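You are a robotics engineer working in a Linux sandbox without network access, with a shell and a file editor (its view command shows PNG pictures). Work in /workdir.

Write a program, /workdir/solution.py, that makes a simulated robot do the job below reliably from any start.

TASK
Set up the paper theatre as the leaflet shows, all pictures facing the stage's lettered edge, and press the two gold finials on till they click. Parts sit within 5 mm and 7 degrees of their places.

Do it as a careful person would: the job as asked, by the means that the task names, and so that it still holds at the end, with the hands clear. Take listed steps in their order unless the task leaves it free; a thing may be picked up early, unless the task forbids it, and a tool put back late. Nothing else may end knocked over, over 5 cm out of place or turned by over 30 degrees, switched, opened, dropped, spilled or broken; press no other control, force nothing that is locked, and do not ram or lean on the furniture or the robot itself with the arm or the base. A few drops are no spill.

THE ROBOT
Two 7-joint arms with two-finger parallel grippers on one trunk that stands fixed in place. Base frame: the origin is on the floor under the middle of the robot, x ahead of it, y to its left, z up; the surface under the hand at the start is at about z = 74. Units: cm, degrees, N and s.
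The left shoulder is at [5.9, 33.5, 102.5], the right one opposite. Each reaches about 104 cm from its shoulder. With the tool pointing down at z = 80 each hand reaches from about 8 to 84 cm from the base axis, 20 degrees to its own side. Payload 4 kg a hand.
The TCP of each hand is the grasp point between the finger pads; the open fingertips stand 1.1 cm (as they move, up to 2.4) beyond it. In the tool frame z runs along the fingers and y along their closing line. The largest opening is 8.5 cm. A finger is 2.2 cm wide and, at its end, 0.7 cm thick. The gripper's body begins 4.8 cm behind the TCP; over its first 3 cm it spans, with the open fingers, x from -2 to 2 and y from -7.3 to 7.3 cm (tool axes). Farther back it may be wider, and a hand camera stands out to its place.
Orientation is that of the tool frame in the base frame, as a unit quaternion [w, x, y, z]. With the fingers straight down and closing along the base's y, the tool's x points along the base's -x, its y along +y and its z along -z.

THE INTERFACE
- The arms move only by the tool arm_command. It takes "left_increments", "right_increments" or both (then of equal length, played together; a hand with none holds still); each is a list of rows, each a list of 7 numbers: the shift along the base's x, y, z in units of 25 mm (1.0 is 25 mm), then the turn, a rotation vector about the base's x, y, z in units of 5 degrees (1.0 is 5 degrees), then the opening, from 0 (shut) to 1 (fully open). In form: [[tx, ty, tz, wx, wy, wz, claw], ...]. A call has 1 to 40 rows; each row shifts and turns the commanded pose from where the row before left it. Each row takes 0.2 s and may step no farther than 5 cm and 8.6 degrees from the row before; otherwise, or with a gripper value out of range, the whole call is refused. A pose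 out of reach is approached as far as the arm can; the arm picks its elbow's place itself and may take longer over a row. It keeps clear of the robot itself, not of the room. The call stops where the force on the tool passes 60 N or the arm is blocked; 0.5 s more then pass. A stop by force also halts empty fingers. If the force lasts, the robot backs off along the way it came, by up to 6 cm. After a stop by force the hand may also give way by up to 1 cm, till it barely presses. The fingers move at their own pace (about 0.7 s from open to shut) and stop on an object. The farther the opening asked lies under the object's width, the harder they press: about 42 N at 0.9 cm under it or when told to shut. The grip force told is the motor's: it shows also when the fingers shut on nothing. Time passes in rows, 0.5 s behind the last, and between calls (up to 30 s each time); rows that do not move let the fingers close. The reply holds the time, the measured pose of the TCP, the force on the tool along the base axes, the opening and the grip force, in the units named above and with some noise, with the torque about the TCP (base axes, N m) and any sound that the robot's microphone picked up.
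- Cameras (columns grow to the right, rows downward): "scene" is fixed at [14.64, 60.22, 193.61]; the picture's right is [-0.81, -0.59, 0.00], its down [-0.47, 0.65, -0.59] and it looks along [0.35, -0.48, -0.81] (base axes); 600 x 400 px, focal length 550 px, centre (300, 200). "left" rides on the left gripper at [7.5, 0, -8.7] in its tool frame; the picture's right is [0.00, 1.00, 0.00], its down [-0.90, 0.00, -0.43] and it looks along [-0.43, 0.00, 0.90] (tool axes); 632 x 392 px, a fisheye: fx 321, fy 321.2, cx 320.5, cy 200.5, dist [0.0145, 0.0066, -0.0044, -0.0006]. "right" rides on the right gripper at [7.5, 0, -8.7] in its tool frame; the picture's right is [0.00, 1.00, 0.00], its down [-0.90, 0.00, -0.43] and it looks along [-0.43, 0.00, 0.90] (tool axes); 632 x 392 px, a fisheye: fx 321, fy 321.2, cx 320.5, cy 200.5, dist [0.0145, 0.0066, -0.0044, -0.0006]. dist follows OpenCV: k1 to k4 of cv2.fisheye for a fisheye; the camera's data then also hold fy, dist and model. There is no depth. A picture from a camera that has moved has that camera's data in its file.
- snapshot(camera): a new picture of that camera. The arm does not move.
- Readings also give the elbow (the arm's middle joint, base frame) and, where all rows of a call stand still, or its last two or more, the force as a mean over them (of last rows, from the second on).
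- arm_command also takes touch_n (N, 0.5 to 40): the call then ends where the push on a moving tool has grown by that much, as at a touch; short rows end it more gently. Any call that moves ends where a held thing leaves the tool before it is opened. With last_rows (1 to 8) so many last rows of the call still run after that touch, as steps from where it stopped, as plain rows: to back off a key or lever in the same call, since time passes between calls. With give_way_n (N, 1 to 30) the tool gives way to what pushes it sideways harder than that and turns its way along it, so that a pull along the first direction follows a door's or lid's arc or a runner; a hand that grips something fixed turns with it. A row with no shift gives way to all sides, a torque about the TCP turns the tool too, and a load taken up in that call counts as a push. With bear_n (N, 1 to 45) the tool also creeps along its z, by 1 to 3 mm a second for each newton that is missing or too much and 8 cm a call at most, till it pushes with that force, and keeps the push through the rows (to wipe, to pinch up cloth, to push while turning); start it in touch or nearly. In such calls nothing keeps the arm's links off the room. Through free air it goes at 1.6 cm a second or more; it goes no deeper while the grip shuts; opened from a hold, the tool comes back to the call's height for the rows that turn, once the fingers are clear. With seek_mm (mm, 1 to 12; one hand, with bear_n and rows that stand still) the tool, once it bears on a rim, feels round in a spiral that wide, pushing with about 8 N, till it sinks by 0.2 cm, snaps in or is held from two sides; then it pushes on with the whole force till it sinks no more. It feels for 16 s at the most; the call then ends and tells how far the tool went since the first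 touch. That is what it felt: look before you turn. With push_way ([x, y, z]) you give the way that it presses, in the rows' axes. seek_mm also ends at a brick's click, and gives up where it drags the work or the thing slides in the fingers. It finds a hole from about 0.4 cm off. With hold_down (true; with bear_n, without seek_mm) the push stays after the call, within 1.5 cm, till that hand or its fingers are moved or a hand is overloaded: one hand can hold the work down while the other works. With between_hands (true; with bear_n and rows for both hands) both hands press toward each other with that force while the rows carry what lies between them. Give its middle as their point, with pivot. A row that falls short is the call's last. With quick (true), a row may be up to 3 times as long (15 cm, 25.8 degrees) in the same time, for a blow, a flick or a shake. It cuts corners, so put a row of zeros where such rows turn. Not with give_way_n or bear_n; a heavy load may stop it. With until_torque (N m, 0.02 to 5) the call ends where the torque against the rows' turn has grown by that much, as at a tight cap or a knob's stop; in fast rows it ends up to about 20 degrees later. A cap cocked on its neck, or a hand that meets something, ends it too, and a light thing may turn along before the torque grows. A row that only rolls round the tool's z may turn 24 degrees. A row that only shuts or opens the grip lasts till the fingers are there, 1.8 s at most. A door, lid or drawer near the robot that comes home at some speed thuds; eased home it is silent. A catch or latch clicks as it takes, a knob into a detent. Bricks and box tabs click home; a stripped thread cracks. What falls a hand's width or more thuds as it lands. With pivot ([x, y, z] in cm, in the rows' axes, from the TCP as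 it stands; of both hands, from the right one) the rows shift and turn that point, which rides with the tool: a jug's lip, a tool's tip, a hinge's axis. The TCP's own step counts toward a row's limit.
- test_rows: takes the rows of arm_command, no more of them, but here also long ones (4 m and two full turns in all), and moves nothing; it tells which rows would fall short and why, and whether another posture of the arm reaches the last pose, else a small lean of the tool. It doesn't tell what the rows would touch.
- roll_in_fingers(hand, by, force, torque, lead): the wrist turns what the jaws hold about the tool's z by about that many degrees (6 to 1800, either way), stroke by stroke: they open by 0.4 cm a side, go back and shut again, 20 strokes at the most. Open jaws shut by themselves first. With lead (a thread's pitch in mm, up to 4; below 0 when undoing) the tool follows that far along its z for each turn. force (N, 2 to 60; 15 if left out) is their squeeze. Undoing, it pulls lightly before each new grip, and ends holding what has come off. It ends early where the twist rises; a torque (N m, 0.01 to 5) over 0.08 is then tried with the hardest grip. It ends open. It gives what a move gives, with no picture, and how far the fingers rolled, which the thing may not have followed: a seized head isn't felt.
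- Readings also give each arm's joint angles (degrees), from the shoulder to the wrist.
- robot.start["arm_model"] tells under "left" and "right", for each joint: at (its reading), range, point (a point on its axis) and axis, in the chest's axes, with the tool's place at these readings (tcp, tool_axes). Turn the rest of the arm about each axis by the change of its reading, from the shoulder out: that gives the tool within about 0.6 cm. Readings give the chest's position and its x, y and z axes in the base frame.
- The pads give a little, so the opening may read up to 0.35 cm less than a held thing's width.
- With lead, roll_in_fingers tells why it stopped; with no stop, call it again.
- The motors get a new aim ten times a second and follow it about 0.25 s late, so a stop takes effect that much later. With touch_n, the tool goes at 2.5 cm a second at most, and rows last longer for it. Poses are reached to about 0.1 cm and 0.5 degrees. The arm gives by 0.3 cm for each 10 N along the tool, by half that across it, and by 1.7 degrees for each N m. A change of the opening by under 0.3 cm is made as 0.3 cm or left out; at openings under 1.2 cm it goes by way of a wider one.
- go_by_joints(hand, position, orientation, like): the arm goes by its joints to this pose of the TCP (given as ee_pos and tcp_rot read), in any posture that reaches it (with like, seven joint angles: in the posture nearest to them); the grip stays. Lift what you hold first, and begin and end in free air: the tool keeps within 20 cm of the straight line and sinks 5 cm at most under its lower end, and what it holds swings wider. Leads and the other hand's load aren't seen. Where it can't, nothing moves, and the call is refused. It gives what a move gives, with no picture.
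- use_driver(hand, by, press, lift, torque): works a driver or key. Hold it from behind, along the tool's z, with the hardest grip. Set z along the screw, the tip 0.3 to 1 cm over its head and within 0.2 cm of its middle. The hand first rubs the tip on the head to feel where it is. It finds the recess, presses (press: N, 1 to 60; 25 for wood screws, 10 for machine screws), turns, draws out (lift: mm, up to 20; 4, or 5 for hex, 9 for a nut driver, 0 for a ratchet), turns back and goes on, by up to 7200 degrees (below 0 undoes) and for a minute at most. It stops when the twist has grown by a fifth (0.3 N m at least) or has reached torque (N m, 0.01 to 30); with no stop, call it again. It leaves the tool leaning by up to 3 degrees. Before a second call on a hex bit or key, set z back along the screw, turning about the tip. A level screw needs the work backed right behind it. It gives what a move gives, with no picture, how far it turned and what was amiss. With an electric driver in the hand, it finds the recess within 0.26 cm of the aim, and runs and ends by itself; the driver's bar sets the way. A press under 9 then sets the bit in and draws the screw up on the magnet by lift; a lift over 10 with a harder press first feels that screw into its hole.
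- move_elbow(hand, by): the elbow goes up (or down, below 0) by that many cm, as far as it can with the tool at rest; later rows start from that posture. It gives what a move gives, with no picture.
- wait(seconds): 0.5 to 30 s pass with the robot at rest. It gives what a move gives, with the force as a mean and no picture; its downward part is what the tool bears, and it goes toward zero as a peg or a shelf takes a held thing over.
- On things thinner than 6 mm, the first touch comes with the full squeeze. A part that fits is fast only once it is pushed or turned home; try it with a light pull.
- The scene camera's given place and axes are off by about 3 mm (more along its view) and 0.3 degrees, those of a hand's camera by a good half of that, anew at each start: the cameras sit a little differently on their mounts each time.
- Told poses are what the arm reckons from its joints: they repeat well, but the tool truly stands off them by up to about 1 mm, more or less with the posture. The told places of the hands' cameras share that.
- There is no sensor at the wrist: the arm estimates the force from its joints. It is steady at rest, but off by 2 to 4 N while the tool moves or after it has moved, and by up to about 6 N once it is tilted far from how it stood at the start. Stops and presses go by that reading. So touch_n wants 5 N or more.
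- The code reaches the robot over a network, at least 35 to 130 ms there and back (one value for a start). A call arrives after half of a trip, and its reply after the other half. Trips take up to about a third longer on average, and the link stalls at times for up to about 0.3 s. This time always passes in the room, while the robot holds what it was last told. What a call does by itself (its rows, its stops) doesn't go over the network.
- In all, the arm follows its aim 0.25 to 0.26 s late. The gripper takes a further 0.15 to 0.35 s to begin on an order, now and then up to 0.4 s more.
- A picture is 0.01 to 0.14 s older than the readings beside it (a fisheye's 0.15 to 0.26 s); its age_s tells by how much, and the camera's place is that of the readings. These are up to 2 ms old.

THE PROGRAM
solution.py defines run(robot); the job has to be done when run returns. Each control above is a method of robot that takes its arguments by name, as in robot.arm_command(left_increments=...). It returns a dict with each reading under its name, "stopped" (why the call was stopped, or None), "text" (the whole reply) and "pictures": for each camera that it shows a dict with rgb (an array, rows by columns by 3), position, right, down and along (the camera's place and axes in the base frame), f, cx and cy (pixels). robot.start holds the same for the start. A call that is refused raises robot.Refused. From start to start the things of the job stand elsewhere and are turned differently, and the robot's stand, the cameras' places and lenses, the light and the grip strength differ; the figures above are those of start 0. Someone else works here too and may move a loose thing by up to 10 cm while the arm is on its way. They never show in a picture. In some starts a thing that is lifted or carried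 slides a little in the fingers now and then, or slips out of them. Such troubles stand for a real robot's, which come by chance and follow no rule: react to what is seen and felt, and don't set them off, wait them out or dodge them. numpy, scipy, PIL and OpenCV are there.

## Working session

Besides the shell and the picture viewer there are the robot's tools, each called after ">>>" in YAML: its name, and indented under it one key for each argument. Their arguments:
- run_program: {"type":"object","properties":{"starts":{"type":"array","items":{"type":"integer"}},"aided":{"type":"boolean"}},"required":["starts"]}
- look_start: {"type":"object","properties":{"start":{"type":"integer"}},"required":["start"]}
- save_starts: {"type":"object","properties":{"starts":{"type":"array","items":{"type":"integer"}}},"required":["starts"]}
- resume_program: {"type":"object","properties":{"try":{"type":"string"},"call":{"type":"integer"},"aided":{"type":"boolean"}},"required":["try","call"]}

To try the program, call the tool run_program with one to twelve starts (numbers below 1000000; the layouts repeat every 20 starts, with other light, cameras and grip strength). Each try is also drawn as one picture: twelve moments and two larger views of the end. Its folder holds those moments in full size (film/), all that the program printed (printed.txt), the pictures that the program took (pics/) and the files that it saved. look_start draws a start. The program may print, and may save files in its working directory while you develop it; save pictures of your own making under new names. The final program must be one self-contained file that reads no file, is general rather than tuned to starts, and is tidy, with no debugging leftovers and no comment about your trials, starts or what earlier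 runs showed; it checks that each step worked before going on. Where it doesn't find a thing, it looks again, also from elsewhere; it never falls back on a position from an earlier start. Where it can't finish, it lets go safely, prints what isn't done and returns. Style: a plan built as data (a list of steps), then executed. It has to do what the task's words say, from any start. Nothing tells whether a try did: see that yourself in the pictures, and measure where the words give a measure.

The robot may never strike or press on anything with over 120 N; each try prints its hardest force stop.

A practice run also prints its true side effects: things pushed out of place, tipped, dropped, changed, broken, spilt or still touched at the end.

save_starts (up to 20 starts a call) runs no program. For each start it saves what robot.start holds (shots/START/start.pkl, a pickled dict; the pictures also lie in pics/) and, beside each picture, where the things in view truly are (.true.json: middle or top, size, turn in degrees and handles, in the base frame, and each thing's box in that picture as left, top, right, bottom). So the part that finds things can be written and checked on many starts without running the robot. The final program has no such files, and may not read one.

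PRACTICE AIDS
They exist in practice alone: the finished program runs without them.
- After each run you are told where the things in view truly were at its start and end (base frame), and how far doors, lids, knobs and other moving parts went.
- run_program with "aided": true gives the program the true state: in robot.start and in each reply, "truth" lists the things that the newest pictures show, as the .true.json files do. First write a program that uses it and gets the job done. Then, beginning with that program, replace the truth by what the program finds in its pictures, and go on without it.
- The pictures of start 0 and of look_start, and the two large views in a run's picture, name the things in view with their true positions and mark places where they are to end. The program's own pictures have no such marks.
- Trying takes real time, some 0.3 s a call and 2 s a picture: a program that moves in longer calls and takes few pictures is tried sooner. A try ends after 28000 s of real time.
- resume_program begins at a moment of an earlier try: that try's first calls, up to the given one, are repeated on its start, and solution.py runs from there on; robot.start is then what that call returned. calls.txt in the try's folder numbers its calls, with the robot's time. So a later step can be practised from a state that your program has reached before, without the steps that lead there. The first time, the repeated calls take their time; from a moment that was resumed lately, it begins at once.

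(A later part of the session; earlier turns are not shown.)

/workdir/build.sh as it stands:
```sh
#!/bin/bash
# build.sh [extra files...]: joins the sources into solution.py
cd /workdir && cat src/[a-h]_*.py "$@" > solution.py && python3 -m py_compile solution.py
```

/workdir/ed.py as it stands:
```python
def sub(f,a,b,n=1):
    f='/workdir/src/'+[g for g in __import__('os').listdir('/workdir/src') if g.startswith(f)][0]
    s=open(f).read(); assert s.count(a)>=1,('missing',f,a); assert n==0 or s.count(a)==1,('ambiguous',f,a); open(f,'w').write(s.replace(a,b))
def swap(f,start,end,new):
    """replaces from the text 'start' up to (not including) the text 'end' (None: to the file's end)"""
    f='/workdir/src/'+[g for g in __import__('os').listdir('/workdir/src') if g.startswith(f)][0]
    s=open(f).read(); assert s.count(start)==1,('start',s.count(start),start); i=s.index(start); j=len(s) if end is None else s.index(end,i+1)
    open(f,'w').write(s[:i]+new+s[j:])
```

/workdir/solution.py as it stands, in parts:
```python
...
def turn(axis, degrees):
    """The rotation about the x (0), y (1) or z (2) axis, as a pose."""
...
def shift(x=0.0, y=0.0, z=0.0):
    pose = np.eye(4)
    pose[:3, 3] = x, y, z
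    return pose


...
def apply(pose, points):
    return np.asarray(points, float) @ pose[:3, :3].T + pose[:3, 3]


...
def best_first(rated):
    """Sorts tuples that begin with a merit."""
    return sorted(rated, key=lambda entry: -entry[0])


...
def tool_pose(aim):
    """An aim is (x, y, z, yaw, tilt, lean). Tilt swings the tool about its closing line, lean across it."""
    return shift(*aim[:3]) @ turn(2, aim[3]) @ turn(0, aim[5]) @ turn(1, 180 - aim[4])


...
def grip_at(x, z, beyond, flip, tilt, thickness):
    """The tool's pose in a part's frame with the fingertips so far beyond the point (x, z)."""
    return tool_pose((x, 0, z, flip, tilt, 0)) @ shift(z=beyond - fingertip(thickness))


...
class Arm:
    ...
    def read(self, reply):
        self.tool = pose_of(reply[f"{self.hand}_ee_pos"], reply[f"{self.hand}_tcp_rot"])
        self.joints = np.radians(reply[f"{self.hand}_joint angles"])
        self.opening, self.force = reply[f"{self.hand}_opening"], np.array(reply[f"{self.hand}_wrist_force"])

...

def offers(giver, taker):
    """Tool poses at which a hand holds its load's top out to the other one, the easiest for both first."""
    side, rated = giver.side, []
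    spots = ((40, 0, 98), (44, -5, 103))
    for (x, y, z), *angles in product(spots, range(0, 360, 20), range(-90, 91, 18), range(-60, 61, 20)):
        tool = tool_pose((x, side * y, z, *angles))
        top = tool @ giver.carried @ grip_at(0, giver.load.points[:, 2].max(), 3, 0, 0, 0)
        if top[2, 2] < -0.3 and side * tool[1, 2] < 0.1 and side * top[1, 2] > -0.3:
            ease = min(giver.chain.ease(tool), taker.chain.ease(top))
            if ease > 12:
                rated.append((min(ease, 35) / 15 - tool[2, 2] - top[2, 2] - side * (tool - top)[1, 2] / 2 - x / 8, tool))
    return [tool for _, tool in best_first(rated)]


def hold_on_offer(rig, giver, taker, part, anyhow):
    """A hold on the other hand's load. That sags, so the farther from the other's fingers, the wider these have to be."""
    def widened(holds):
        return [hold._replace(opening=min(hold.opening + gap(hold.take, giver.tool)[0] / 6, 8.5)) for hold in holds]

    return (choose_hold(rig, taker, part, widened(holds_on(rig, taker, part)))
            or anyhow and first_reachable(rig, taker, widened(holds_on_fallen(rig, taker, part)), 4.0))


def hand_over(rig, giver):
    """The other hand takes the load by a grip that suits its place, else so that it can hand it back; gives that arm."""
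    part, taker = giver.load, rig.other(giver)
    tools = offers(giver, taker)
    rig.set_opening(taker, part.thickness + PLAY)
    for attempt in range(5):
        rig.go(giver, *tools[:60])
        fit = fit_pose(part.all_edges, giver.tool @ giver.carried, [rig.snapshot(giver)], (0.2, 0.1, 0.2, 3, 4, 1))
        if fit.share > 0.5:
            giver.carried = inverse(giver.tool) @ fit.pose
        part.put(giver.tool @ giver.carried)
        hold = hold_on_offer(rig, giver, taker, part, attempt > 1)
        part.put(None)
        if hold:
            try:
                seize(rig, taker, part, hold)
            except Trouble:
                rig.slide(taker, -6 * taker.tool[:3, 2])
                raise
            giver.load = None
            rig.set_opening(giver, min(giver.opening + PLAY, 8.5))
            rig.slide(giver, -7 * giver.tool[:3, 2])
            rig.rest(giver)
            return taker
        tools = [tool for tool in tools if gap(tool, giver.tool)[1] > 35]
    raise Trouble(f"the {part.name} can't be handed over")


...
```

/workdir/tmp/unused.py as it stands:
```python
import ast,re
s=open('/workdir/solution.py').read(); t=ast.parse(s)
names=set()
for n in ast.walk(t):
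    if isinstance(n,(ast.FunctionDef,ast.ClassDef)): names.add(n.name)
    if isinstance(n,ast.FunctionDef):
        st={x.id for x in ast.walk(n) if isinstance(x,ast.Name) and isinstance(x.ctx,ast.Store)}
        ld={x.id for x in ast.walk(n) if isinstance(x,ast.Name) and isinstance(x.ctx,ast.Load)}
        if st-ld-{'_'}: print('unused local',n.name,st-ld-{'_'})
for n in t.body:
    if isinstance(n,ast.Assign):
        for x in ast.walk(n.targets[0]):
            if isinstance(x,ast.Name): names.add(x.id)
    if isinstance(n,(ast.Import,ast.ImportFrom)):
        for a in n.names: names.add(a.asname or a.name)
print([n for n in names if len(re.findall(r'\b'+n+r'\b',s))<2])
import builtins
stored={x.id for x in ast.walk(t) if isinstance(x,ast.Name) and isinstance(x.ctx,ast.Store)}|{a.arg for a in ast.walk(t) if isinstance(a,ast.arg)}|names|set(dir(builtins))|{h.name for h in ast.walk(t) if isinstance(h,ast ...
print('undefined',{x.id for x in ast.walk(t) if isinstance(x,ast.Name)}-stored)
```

```bash
cd /workdir && (WHY=2 timeout 280 python3 tmp/t39.py 48 1 backdrop 2>&1 | tail -40); grep -n "def go\b" -A32 solution.py; grep -n "def route" -A45 solution.py; grep -n "def rest" -A22 solution.py
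```

```text
48 031_start146 backdrop [78.8 37.8 75.8] up [ 0.3 -1.   0. ] front [-0.  0.  1.]
     shunted to [76.8 39.8 75.8]
     seize left [  73.8   49.4   77.4 -162.6    0.    40. ] pinch 0 merit -0.6 grip [   0.    -0.    -1.4 -180.  -180.     0. ]
goals 0
     TROUBLE the left hand has no free way robot 40 cpu 6 ['set_part', 'hand_over', 'go', 'go']
1519:    def go(self, arm, *goals):
1520-        """Goes to the first of these poses to which there is a free way, and tells its index."""
1521-        for index, goal in enumerate(goals):
1522-            route = self.route(arm, goal)
1523-            if route is not None:
1524-                self.follow(arm, route[0])
1525-                return index
1526-        raise Trouble(f"the {arm.hand} hand has no free way")
1527-
1528-    def back_off(self, arm):
1529-        """Draws the hand away from the work and from what may stand unseen between its fingers: up, or else backward."""
1530-        rise = min(KIT_TOP - arm.bulk().outline()[:, 2].min(), 12)
1531-        room = partial(self.obstacles(arm).clearance, opening=arm.opening, load=arm.load_points())
1532-        for way in (rise * UP, -7 * arm.tool[:3, 2]) if rise > 1 else ():
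1533-            poses = [arm.chain.drawn_in(shift(*offset) @ arm.tool, LEAST_SPARE) for offset in np.linspace(0, way, 9)[1:]]
1534-            if min(map(room, poses)) > min(TIGHT, room(arm.tool) - 0.5):
1535-                return self.drive(arm, poses, touch_n=20)
1536-
1537-    def rest(self, arm):
1538-        """Takes the hand out of the other's way."""
1539-        if gap(arm.tool, RESTS[arm.hand])[0] > 2:
1540-            self.go(arm, RESTS[arm.hand])
1541-
1542-
1543-# ---------------------------------------------------------------- looking
1544-
1545-# From where a thing is best seen: the direction from it to the eye, and how far off.
1546-Sight = namedtuple("Sight", "bearing elevation distance")
1547-WORK_AREA = (36, 92, -56, 60)
1548-ADRIFT = (1, 1, 1, 10, 10, 10)  # the leeway of a part that nothing guides
1549-SURVEYS = ({"left": (52, 17, 104, 0, 5, 0), "right": (52, -19, 104, 0, 5, 0)},
1550-           {"left": (46, 36, 106, -15, 10, 0), "right": (48, -6, 106, 0, 10, 0)},
1551-           {"left": (48, 6, 106, 0, 10, 0), "right": (46, -36, 106, 15, 10, 0)})
1386:    def route(self, start, joints, goal, room=8):
1387-        """A free way between two tool poses that leaves the joints so many degrees: (the way, those joints), or None."""
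1388-        posture = self.posture(goal, room) if self.clearance(goal) >= TIGHT else None
1389-        if posture is None:
1390-            return None
1391-        first, last, tight = aim_of(start), aim_of(goal), min(TIGHT, self.clearance(start) - 0.05)
1392-        last[3] = first[3] + wrap(last[3] - first[3])
1393-        for out, back in detours(first, last)[:14] if np.degrees(np.abs(posture - joints)).max() < 60 else ():
1394-            found = self.glide(joints, out + back[::-1], tight, TIGHT)
1395-            if found and self.chain.room(found[1]) >= room and abs(np.degrees(found[1] - posture)[2]) < 25:
1396-                return found[0][1:], found[1]
1397-        leave = cache(lambda corners: self.glide(joints, corners, tight, ROOMY))
1398-        arrive = cache(lambda corners: self.glide(posture, corners, TIGHT, ROOMY))
1399-        can_leap = cache(lambda one, other: self.can_leap(np.array(one), np.array(other)))
1400-        for high in (None, *HALTS):
1401-            for (rising, one), (sinking, other) in free_legs(detours(first, last), leave, arrive):
1402-                for halts in self.halts(one, other, high) if self.chain.spare(sinking[-1]) > 1.5 else ():
1403-                    if all(starmap(can_leap, pairwise(map(tuple, (one, *halts, other))))):
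1404-                        leaps = [Leap(self.chain.forward(halt)[0], halt) for halt in halts] + [Leap(sinking[-1], other)]
1405-                        return [*rising[1:], *leaps, *sinking[-2::-1]], posture
1406-        return None
1407-
1408-
1409-# ---------------------------------------------------------------- the robot
1410-
1411-RESTS = {"left": tool_pose((40, 40, 105, 60, 0, 0)), "right": tool_pose((39, -36, 105, -60, 0, 0))}
1412-
1413-
1414-class Rig:
1415-    """The robot's arms and cameras, and the scene as they have seen it."""
1416-
1417-    def __init__(self, robot):
1418-        self.robot, self.scene, self.clicks = robot, Scene(), 0
1419-        self.arms = {hand: Arm(hand, robot.start) for hand in HANDS}
1420-
1421-    def other(self, arm):
1422-        return self.arms[OTHER[arm.hand]]
1423-
1424-    def nearest(self, thing):
1425-        return self.arms["left" if thing.pose[1, 3] > 0 else "right"]
1426-
1427-    def obstacles(self, arm, *but):
1428-        return Obstacles(self.scene, self.other(arm), but)
1429-
1430-    def view(self, picture, mount=np.zeros(6)):
1431-        return View(picture, mount, sum((arm.bulk(arm.load) for arm in self.arms.values()), Boxes()))
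--
1508:    def route(self, arm, goal):
1509-        return Planner(arm, self.obstacles(arm), arm.opening, arm.load_points()).route(arm.tool, arm.joints, goal)
1510-
1511-    def follow(self, arm, way, **options):
1512-        for leaping, steps in groupby(way, lambda step: isinstance(step, Leap)):
1513-            if leaping:
1514-                for leap in steps:
1515-                    self.leap(arm, *leap)
1516-            elif self.drive(arm, list(steps), still=0 if options else 1, **options)["stopped"]:
1517-                raise Trouble(f"the {arm.hand} hand touched something on its way")
1518-
1519-    def go(self, arm, *goals):
1520-        """Goes to the first of these poses to which there is a free way, and tells its index."""
1521-        for index, goal in enumerate(goals):
1522-            route = self.route(arm, goal)
1523-            if route is not None:
1524-                self.follow(arm, route[0])
1525-                return index
1526-        raise Trouble(f"the {arm.hand} hand has no free way")
1527-
1528-    def back_off(self, arm):
1529-        """Draws the hand away from the work and from what may stand unseen between its fingers: up, or else backward."""
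1530-        rise = min(KIT_TOP - arm.bulk().outline()[:, 2].min(), 12)
1531-        room = partial(self.obstacles(arm).clearance, opening=arm.opening, load=arm.load_points())
1532-        for way in (rise * UP, -7 * arm.tool[:3, 2]) if rise > 1 else ():
1533-            poses = [arm.chain.drawn_in(shift(*offset) @ arm.tool, LEAST_SPARE) for offset in np.linspace(0, way, 9)[1:]]
1534-            if min(map(room, poses)) > min(TIGHT, room(arm.tool) - 0.5):
1535-                return self.drive(arm, poses, touch_n=20)
1536-
1537-    def rest(self, arm):
1538-        """Takes the hand out of the other's way."""
1539-        if gap(arm.tool, RESTS[arm.hand])[0] > 2:
1540-            self.go(arm, RESTS[arm.hand])
1541-
1542-
1543-# ---------------------------------------------------------------- looking
1544-
1545-# From where a thing is best seen: the direction from it to the eye, and how far off.
1546-Sight = namedtuple("Sight", "bearing elevation distance")
1547-WORK_AREA = (36, 92, -56, 60)
1548-ADRIFT = (1, 1, 1, 10, 10, 10)  # the leeway of a part that nothing guides
1549-SURVEYS = ({"left": (52, 17, 104, 0, 5, 0), "right": (52, -19, 104, 0, 5, 0)},
1550-           {"left": (46, 36, 106, -15, 10, 0), "right": (48, -6, 106, 0, 10, 0)},
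1551-           {"left": (48, 6, 106, 0, 10, 0), "right": (46, -36, 106, 15, 10, 0)})
1552-
1553-
1537:    def rest(self, arm):
1538-        """Takes the hand out of the other's way."""
1539-        if gap(arm.tool, RESTS[arm.hand])[0] > 2:
1540-            self.go(arm, RESTS[arm.hand])
1541-
1542-
1543-# ---------------------------------------------------------------- looking
1544-
1545-# From where a thing is best seen: the direction from it to the eye, and how far off.
1546-Sight = namedtuple("Sight", "bearing elevation distance")
1547-WORK_AREA = (36, 92, -56, 60)
1548-ADRIFT = (1, 1, 1, 10, 10, 10)  # the leeway of a part that nothing guides
1549-SURVEYS = ({"left": (52, 17, 104, 0, 5, 0), "right": (52, -19, 104, 0, 5, 0)},
1550-           {"left": (46, 36, 106, -15, 10, 0), "right": (48, -6, 106, 0, 10, 0)},
1551-           {"left": (48, 6, 106, 0, 10, 0), "right": (46, -36, 106, 15, 10, 0)})
1552-
1553-
1554-def front_of(pose):
1555-    """The bearing toward which a part's picture faces."""
1556-    return np.degrees(np.arctan2(-pose[1, 1], -pose[0, 1]))
1557-
1558-
1559-def toward_arm(arm, pose):
--
1791:def resting_poses(scene, part, patch, fall):
1792-    """Poses of a part that has fallen so, all over a patch: one set for each way that it may be turned."""
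1793-    steps = np.arange(-patch.radius, patch.radius, 0.8)
1794-    spots = np.array([(x, y, 0) for x, y in product(steps, steps) if np.hypot(x, y) < patch.radius]) + patch.pose[:3, 3]
1795-    body = part.points[::len(part.points) // 30] - part.focus
1796-    for yaw in np.linspace(0, 360, int(np.clip(6 * norm(body).max(), 26, 72)), endpoint=False):
1797-        way = turn(2, yaw) @ turn(0, fall[0]) @ turn(1, fall[1])
1798-        points = spots[:, None] + apply(way, body)
1799-        rises = (scene.ground(points.reshape(-1, 3)).reshape(len(spots), -1) - points[..., 2]).max(1) + 0.1
1800-        poses = np.tile(way, (len(spots), 1, 1))
1801-        poses[:, :3, 3] = spots + rises[:, None] * UP - apply(way, part.focus)
1802-        yield poses
1803-
1804-
1805-def measure_fallen(rig, part, patch, views, falls):
1806-    """The pose of a part that is where it was, or has come to rest on a patch in one of these ways; else None."""
1807-    scene, middle = rig.scene, shift(*(part.points.min(0) + part.points.max(0)) / 2)
1808-    screens, best = scene.screens(part), Fit(None, 0, 0)
1809-    fitted = partial(fit_pose, part.all_edges, views=views, leeway=ADRIFT, spans=(0.6, 0.4, 0.25, 0.1), screens=screens)
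1810-
1811-    def guesses():
1812-        board, local = scene.home_of(part)
1813-        yield [board.pose @ local, scene.place_of(part)] + ([] if part.pose is None else [part.pose])
```

```bash
cd /workdir && grep -n "def grip_at" -A10 solution.py; grep -n "class CutOut" -A75 solution.py; grep -n "def holds_on\b" -A25 solution.py; grep -n "def choose_hold" -A25 solution.py; grep -n "def suits_place" -A12 solution.py; ls src
```

```text
837:def grip_at(x, z, beyond, flip, tilt, thickness):
838-    """The tool's pose in a part's frame with the fingertips so far beyond the point (x, z)."""
839-    return tool_pose((x, 0, z, flip, tilt, 0)) @ shift(z=beyond - fingertip(thickness))
840-
841-
842-class Part(Thing):
843-    """A thing to be set in the stage.
844-
845-    It offers grips (tool poses in its frame, with their merit) and variants (turns of it that change nothing
846-    or next to nothing, with their cost). Its leeway is how far it may stand off its place; depth is how far
847-    it goes into that place, and slack how much of that may be missing when it is let go. Its pecks are the
879:class CutOut(Part):
880-    """A flat picture with a tab; its frame lies in the middle of the tab's lower edge."""
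881-
882-    thickness, depth, leeway, scale = 0.3, TAB, (0.2, 0.1, 0.03, 2.0, 0.3, 0.3), 50
883-    falls = [(-90, 0), (90, 0), *product((-72, 72), range(0, 360, 90)), *product((0,), range(0, 360, 24)),
884-             *product((-46, 46, -22, 22), range(0, 360, 45))]
885-
886-    def __init__(self, name, extras=Boxes()):
887-        self.layers, self.extras, (x, z) = PICTURES[name], extras, HANDLES[name]
888-        if name in SLOTS:
889-            self.layers = [(CREAM, panel(-tab_half(name) + 0.1, tab_half(name) - 0.1, 0.1, 1.3))] + self.layers
890-        self.paint = np.full((18 * self.scale, 24 * self.scale), -1, np.int32)
891-        for index, (_, shape) in enumerate(self.layers):
892-            cv2.fillPoly(self.paint, [self._cells(shape)], index)
893-        filled = cv2.dilate((self.paint >= 0).astype(np.uint8), cv2.getStructuringElement(cv2.MORPH_ELLIPSE, (13, 13)))
894-        self.rim = cv2.findContours(filled, cv2.RETR_EXTERNAL, cv2.CHAIN_APPROX_NONE)[0][0][::4, 0] / self.scale - (12, 1)
895-        inner = np.argwhere(filled[::self.scale, ::self.scale])[:, ::-1] - (12, 1)
896-        flat = np.concatenate([self.rim[::5], inner])
897-        low, high = flat.min(0), flat.max(0)
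898-        super().__init__(name, Boxes.spanning((low[0], high[0], -0.15, 0.15, low[1], high[1])) + extras,
899-                         np.concatenate([np.insert(flat, 1, 0, 1), extras.outline(0.7)]))
900-        self.face = Edges.joined([self._layer_edges(index) for index in range(len(self.layers))])
901-        self.focus = np.array([0, 0, 0.6 * high[1]])
902-        self.variants = [(shift(z=TAB) @ turn(0, np.clip(lean, -2, 2)) @ shift(z=z - TAB)
903-                          @ turn(0, lean - np.clip(lean, -2, 2)) @ shift(z=-z), abs(lean))
904-                         for lean in (0, -2, 2, -3.5, 3.5, -5, 5, -7, 7)]
905-        grips = [(grip_at(x, z, beyond, flip, tilt, self.thickness), tilt)
906-                 for beyond, flip, tilt in product((1.7, 1.1, 0.5, -0.1, -0.7), (0, 180), range(-40, 41, 10))]
907-        self.grips = [(grip, min(self._covered(grip), 6) / 2 - abs(tilt) / 25) for grip, tilt in grips
908-                      if self._covered(grip) > 2.3 and self._clears(grip)]
909-
910-    def firm_points(self):
911-        """Settled in the stage it has play: whichever way it leans, it gives way to a hand that works in front of it."""
912-        if not self.settled or self.name not in SLOTS:
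913-            return super().firm_points()
914-        return apply(self.base.pose @ PLACES[self.name] @ turn(0, -1.5), self.points)
915-
916-    def _cells(self, flat):
917-        return np.round((np.asarray(flat) + (12, 1)) * self.scale).astype(np.int32)
918-
919-    def layer_at(self, flat):
920-        cells = np.clip(self._cells(flat), 0, np.array(self.paint.shape[::-1]) - 1)
921-        return self.paint[cells[..., 1], cells[..., 0]]
922-
923-    def _covered(self, grip):
924-        """How many square cm of the picture a pad covers."""
925-        x, z = np.meshgrid(np.arange(-1, 1.1, 0.2), fingertip(self.thickness) - np.arange(0.1, 3.7, 0.2))
926-        return 0.04 * (self.layer_at(apply(grip, np.stack([x, 0 * x, z], -1))[..., ::2]) >= 0).sum()
927-
928-    @cached_property
929-    def rescues(self):
930-        outline = np.concatenate([np.insert(self.rim, 1, 0, 1), self.extras.outline(0.1)])
931-        return [*self._scoops(outline), *self._pinches(outline)]
932-
933-    def _scoops(self, outline):
934-        """Holds on its faces, from all round. The fingers may come in aslant under an edge, and turn it as they shut."""
935-        for angle in range(0, 360, 18):
936-            across, _, along = apply(turn(1, -angle), outline).T
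937-            for middle, beyond, flip in product(np.linspace(across.min(), across.max(), 9)[1:-1], (1.0, 2.2), (0, 180)):
938-                edge = turn(1, angle) @ shift(middle, 0, along[np.abs(across - middle) < 1.1].max())
939-                fingers = grip_at(0, 0, beyond, flip, 0, self.thickness)
940-                covered, lever = self._covered(edge @ fingers), norm(edge[:3, 3] - self.focus)
941-                for slant in (0, -20, 20, -35, 35, -50, 50) if covered > 1.6 and self._clears(edge @ fingers) else ():
942-                    opening = self.thickness + beyond * np.tan(np.radians(abs(slant))) + PLAY
943-                    take = edge @ turn(0, slant) @ shift(y=np.sign(slant) * (0.45 - opening / 2)) @ fingers
944-                    yield Hold(covered / 2 - lever / 8 - abs(slant) / 12, take, edge @ fingers, opening)
945-
946-    def _pinches(self, outline):
947-        """Holds across its edges."""
948-        for angle in range(-75, 91, 15):
949-            across, _, along = apply(turn(1, -angle), outline).T
950-            for middle in np.arange(along.min(), along.max(), 0.4):
951-                aside = np.abs(along - middle)
952-                ends = [np.where(aside < 1.35, side * across - 0.15 * aside, -99).argmax() for side in (-1, 1)]
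953-                width, spot = np.ptp(across[ends]), turn(1, angle) @ shift(across[ends].mean(), 0, middle)
954-                merit = -aside[ends].max() - abs(angle) / 60 - norm(spot[:3, 3] - self.focus) / 8
1906:def holds_on(rig, arm, part):
1907-    """The ways to take a part that stands upright."""
1908-    obstacles = rig.obstacles(arm, part)
1909-    return best_first(
1910-        Hold(merit + rating, take, grip, part.thickness + PLAY + 0.4 * abs(aim_of(inverse(part.pose) @ take)[5]))
1911-        for grip, merit in part.grips for rating, take in rated_poses(arm, obstacles, part, part.pose, grip, LIFT, 7)[:3])
1912-
1913-
1914-def choose_hold(rig, arm, part, holds):
1915-    """The best of these holds by which the part can also be set in its place, or None."""
1916-    around, others = rig.obstacles(arm), rig.obstacles(arm, part)
1917-    options = [(hold.merit + rating, index, put) for index, hold in enumerate(holds)
1918-               for rating, put in rated_poses(arm, others, part, rig.scene.place_of(part), hold.grip, part.depth + 1, 2)[:4]]
1919-    way_to = cache(lambda index: Planner(arm, around, holds[index].opening).route(arm.tool, arm.joints, holds[index].take))
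1920-    for _, index, put in best_first(options)[:40]:
1921-        hold, there = holds[index], way_to(index)
1922-        laden = Planner(arm, others, part.thickness, apply(inverse(hold.grip), part.points))
1923-        if there and laden.route(raised(hold.take, LIFT), there[1], part.waiting(put), 10):
1924-            return hold._replace(way=there[0])
1925-    return None
1926-
1927-
1928-def first_reachable(rig, arm, holds, run_up=0.0):
1929-    """The first of these holds to which there is a way; it may end in a straight run along the fingers."""
1930-    obstacles = rig.obstacles(arm)
1931-    for hold in islice(holds, 50):
1914:def choose_hold(rig, arm, part, holds):
1915-    """The best of these holds by which the part can also be set in its place, or None."""
1916-    around, others = rig.obstacles(arm), rig.obstacles(arm, part)
1917-    options = [(hold.merit + rating, index, put) for index, hold in enumerate(holds)
1918-               for rating, put in rated_poses(arm, others, part, rig.scene.place_of(part), hold.grip, part.depth + 1, 2)[:4]]
1919-    way_to = cache(lambda index: Planner(arm, around, holds[index].opening).route(arm.tool, arm.joints, holds[index].take))
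1920-    for _, index, put in best_first(options)[:40]:
1921-        hold, there = holds[index], way_to(index)
1922-        laden = Planner(arm, others, part.thickness, apply(inverse(hold.grip), part.points))
1923-        if there and laden.route(raised(hold.take, LIFT), there[1], part.waiting(put), 10):
1924-            return hold._replace(way=there[0])
1925-    return None
1926-
1927-
1928-def first_reachable(rig, arm, holds, run_up=0.0):
1929-    """The first of these holds to which there is a way; it may end in a straight run along the fingers."""
1930-    obstacles = rig.obstacles(arm)
1931-    for hold in islice(holds, 50):
1932-        route = Planner(arm, obstacles, hold.opening).route(arm.tool, arm.joints, hold.take @ shift(z=-run_up))
1933-        if route:
1934-            return hold._replace(way=route[0] + [hold.take @ shift(z=1 - back) for back in np.arange(run_up, 0, -1)])
1935-    return None
1936-
1937-
1938-def lift_for(part, hold):
1939-    """How far the tool has to rise, in this hold, for all of the part to hang free."""
2022:def suits_place(rig, arm):
2023-    """Whether the hand, as it holds its load, can get it to its place."""
2024-    return not arm.asked and any(rig.route(arm, arm.load.waiting(put)) for put in puts_for(rig, arm))
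2025-
2026-
2027-def bring_over(rig, arm):
2028-    """Carries the load to just over its place and looks at both there; gives the tool's pose at the place."""
2029-    scene, part, puts = rig.scene, arm.load, puts_for(rig, arm)
2030-    variant = inverse(scene.place_of(part)) @ puts[rig.go(arm, *map(part.waiting, puts))] @ arm.carried
2031-    view = rig.snapshot(arm)
2032-    held = part.in_fingers(view, arm.tool @ arm.carried)
2033-    arm.carried = inverse(arm.tool) @ held
2034-    if isinstance(part, Finial):
a_geometry.py
b_hand.py
c_vision.py
d_parts.py
e_motion.py
f_looking.py
g_skills.py
h_plan.py
z_debug.py
z_drop.py
```

```bash
cd /workdir && cp -r src tmp/src_041 && cat > tmp/e.py <<'EOF'
from ed import *
swap('g','def offers(giver, taker):','def hold_on_offer','''def offers(giver, taker, slant):
    """Tool poses at which a hand holds out its load's top, or a side so far round from it; the easiest for both first."""
    part, side, rated = giver.load, giver.side, []
    rim = turn(1, slant) @ grip_at(0, apply(turn(1, -slant), part.points - part.focus)[:, 2].max(), 3, 0, 0, 0)
    spots = ((40, 0, 98), (44, -5, 103))
    for (x, y, z), *angles in product(spots, range(0, 360, 20), range(-90, 91, 18), range(-60, 61, 20)):
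        tool = tool_pose((x, side * y, z, *angles))
        take = tool @ giver.carried @ shift(*part.focus) @ rim
        if take[2, 2] < -0.3 and side * tool[1, 2] < 0.1 and side * take[1, 2] > -0.3:
            ease = min(giver.chain.ease(tool), taker.chain.ease(take))
            if ease > 12:
                rated.append((min(ease, 35) / 15 - tool[2, 2] - take[2, 2] - side * (tool - take)[1, 2] / 2 - x / 8, tool))
    return [tool for _, tool in best_first(rated)]


''')
sub('g',"    tools = offers(giver, taker)\n","    tools = offers(giver, taker, 0) or offers(giver, taker, 90) or offers(giver, taker, -90)\n")
EOF
PYTHONPATH=$PYTHONPATH:/workdir python3 tmp/e.py && ./build.sh && grep -n "def offers" -A22 solution.py | head -30; grep -n "focus" solution.py | head -20; for s in 44 46 48; do (timeout 400 python3 tmp/t39.py $s 1 backdrop > tmp/o$s.txt 2>&1 &) ; done; sleep 100; tail -20 tmp/o4[468].txt; nproc
```

```text
2267:def offers(giver, taker, slant):
2268-    """Tool poses at which a hand holds out its load's top, or a side so far round from it; the easiest for both first."""
2269-    part, side, rated = giver.load, giver.side, []
2270-    rim = turn(1, slant) @ grip_at(0, apply(turn(1, -slant), part.points - part.focus)[:, 2].max(), 3, 0, 0, 0)
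2271-    spots = ((40, 0, 98), (44, -5, 103))
2272-    for (x, y, z), *angles in product(spots, range(0, 360, 20), range(-90, 91, 18), range(-60, 61, 20)):
2273-        tool = tool_pose((x, side * y, z, *angles))
2274-        take = tool @ giver.carried @ shift(*part.focus) @ rim
2275-        if take[2, 2] < -0.3 and side * tool[1, 2] < 0.1 and side * take[1, 2] > -0.3:
2276-            ease = min(giver.chain.ease(tool), taker.chain.ease(take))
2277-            if ease > 12:
2278-                rated.append((min(ease, 35) / 15 - tool[2, 2] - take[2, 2] - side * (tool - take)[1, 2] / 2 - x / 8, tool))
2279-    return [tool for _, tool in best_first(rated)]
2280-
2281-
2282-def hold_on_offer(rig, giver, taker, part, anyhow):
2283-    """A hold on the other hand's load. That sags, so the farther from the other's fingers, the wider these have to be."""
2284-    def widened(holds):
2285-        return [hold._replace(opening=min(hold.opening + gap(hold.take, giver.tool)[0] / 6, 8.5)) for hold in holds]
2286-
2287-    return (choose_hold(rig, taker, part, widened(holds_on(rig, taker, part)))
2288-            or anyhow and first_reachable(rig, taker, widened(holds_on_fallen(rig, taker, part)), 4.0))
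2289-
808:        self.focus, self.radius = np.zeros(3), radius
812:        return Edges.joined([Edges.ring(self.focus, share * self.radius, BRIGHTER) for share in (0.4, 0.9)])
823:        self.top, self.focus = TABLE_Z + z, np.zeros(3)
859:        self.lost_at = apply(pose, self.focus)[:2]
901:        self.focus = np.array([0, 0, 0.6 * high[1]])
940:                covered, lever = self._covered(edge @ fingers), norm(edge[:3, 3] - self.focus)
954:                merit = -aside[ends].max() - abs(angle) / 60 - norm(spot[:3, 3] - self.focus) / 8
1000:        self.focus, self.variants = np.array([0, 0, z]), [(np.eye(4), 0)]
1030:        self.focus = np.array([0, 0, 12.0])
1063:    thickness, depth, slack, focus = 2 * BALL_RADIUS, POST_HEIGHT - POST_SHOULDER - BAR[2], 0.65, np.zeros(3)
1568:    own, near, target = Gripper.at(arm.opening).boxes, aim_of(near), apply(pose, thing.focus)
1795:    body = part.points[::len(part.points) // 30] - part.focus
1801:        poses[:, :3, 3] = spots + rises[:, None] * UP - apply(way, part.focus)
1848:            close = Patch(*apply(part.pose, part.focus)[:2], radius=5)
2250:        part.lost_at = apply(part.pose, part.focus)[:2]
2263:        part.lost_at = apply(part.pose, part.focus)[:2]
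2270:    rim = turn(1, slant) @ grip_at(0, apply(turn(1, -slant), part.points - part.focus)[:, 2].max(), 3, 0, 0, 0)
2274:        take = tool @ giver.carried @ shift(*part.focus) @ rim
2tail: option used in invalid context -- 2
```

```bash
cd /workdir && for s in 44 46 48; do cat tmp/o$s.txt; done; pgrep -fa t39
```

```text
44 033_start176 backdrop [75.1 30.6 75.8] up [ 0.9 -0.4  0. ] front [ 0. -0. -1.]
     shunted to [75.1 40.6 75.8]
     seize left [  67.6   49.9   77.1 -113.6    0.    55. ] pinch 0 merit -0.1 grip [   5.5    0.    -1.4   -0.  -180.     0. ]
     seize right [ 37.7 -13.1  88.2  80.   88.   -0. ] pinch 0 merit 5.3 grip [  0.2   0.   14.3  -0.  -20.    0. ]
     OK robot 132 cpu 30
46 031_start151 backdrop [74.8 36.2 75.8] up [ 1.  -0.1  0. ] front [ 0. -0. -1.]
     shunted to [76.8 46.2 75.8]
     seize left [ 67.   53.   77.1 -97.4   0.   55. ] pinch 0 merit -0.1 grip [   5.5    0.    -1.4   -0.  -180.     0. ]
     seize right [ 38.  -14.8  89.1  83.3  68.   -1.1] pinch 0 merit 0.9 grip [  1.6   0.   15.5  -0.  -40.    0. ]
     OK robot 158 cpu 36
48 031_start146 backdrop [78.8 37.8 75.8] up [ 0.3 -1.   0. ] front [-0.  0.  1.]
     shunted to [76.8 39.8 75.8]
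     seize left [  73.8   49.4   77.4 -162.6    0.    40. ] pinch 0 merit -0.6 grip [   0.    -0.    -1.4 -180.  -180.     0. ]
     seize right [ 45.5  -6.3 101.6 140.   -0.  -20. ] pinch 0 merit 5.0 grip [   8.9    0.     0.4   -0.  -144.     0. ]
     seize left [ 37.8  16.9 100.  100.  -34.   20. ] pinch 0 merit 6.1 grip [  0.7  -0.   15.4 180.   20.    0. ]
     OK robot 197 cpu 41
```

```bash
cd /workdir && ./build.sh && awk 'length>125' solution.py; python3 tmp/unused.py; python3 -c "import ast;ast.parse(open('solution.py').read())" && cp solution.py tmp/solution_042.py && cp -r src tmp/src_042 && grep -n -i "open(\|pickle\|debug\|truth\|print(" solution.py; tail -90 solution.py
```

```text
['__add__']
undefined set()
2558:        print(f"Trouble: {trouble}.")
2577:            print(f"Not done: {'; '.join(words for words, *_ in PLAN[index:-1])}.")
2579:    print("The theatre is set up.")


# ---------------------------------------------------------------- the job

def check_theatre(rig):
    """Looks at each part once more; one view shows several. The posts stand if the arch is in its place."""
    unsure = [part for part in rig.scene.parts.values() if part.name not in POSTS]
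    while unsure:
        part = unsure[0]
        arm = rig.nearest(part)
        rig.rest(rig.other(arm))
        for view in views_in_stage(rig, arm, part, 26):
            unsure = [other for other in unsure if not seen_in_place(rig, other, view)]
            if part not in unsure:
                break
        else:
            raise Trouble(f"the {part.name} isn't seen in its place")


def clear_hands(rig):
    """Sets down what a hand may still hold, and draws both hands back."""
    for arm in rig.arms.values():
        if arm.load is not None:
            with suppress(Trouble):
                set_down(rig, arm)
        if arm.load is not None:
            rig.slide(arm, (TABLE_Z - arm.tool[2, 3]) * UP, 0.5, touch_n=6)
            let_go(rig, arm)
        rig.back_off(arm)
    for arm in rig.arms.values():
        rig.rest(arm)


PLAN = [
    ("look the table over", survey),
    ("calibrate the right camera", calibrate, "right"),
    ("calibrate the left camera", calibrate, "left"),
    ("set the cottage", set_part, "left", "cottage"),
    ("set the fir tree", set_part, "left", "fir tree"),
    ("set the apple tree", set_part, "right", "apple tree"),
    ("set the backdrop", set_part, "left", "backdrop"),
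    ("set the tulip", set_part, "left", "tulip"),
    ("set the sunflower", set_part, "left", "sunflower"),
    ("set the pink flower", set_part, "right", "pink flower"),
    ("set the toadstool", set_part, "left", "toadstool"),
    ("set the snail", set_part, "right", "snail"),
    ("set the first post", set_part, "right", "first post"),
    ("set the second post", set_part, "right", "second post"),
    ("see how the posts lean", sight_posts, "right"),
    ("set the arch", set_part, "right", "arch"),
    ("press the first finial on", press_finial, "right", "first finial"),
    ("press the second finial on", press_finial, "right", "second finial"),
    ("check the theatre", check_theatre),
    ("clear the hands", clear_hands),
]
ATTEMPTS = 6


def recover(rig):
    for arm in sorted(rig.arms.values(), key=lambda arm: arm.load is not None):
        rig.back_off(arm)
    survey(rig)


def succeeds(rig, action, *arguments):
    try:
        action(rig, *arguments)
    except Trouble as trouble:
        print(f"Trouble: {trouble}.")
        return False
    return True


def carry_out(rig, step):
    """Does one step; after trouble it backs off, looks the table over and takes the step up again."""
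    for _ in range(ATTEMPTS):
        if succeeds(rig, *step):
            return True
        succeeds(rig, recover)
    return False


def run(robot):
    rig = Rig(robot)
    for index, (_, *step) in enumerate(PLAN):
        if not carry_out(rig, step):
            succeeds(rig, clear_hands)
            print(f"Not done: {'; '.join(words for words, *_ in PLAN[index:-1])}.")
            return
    print("The theatre is set up.")
```

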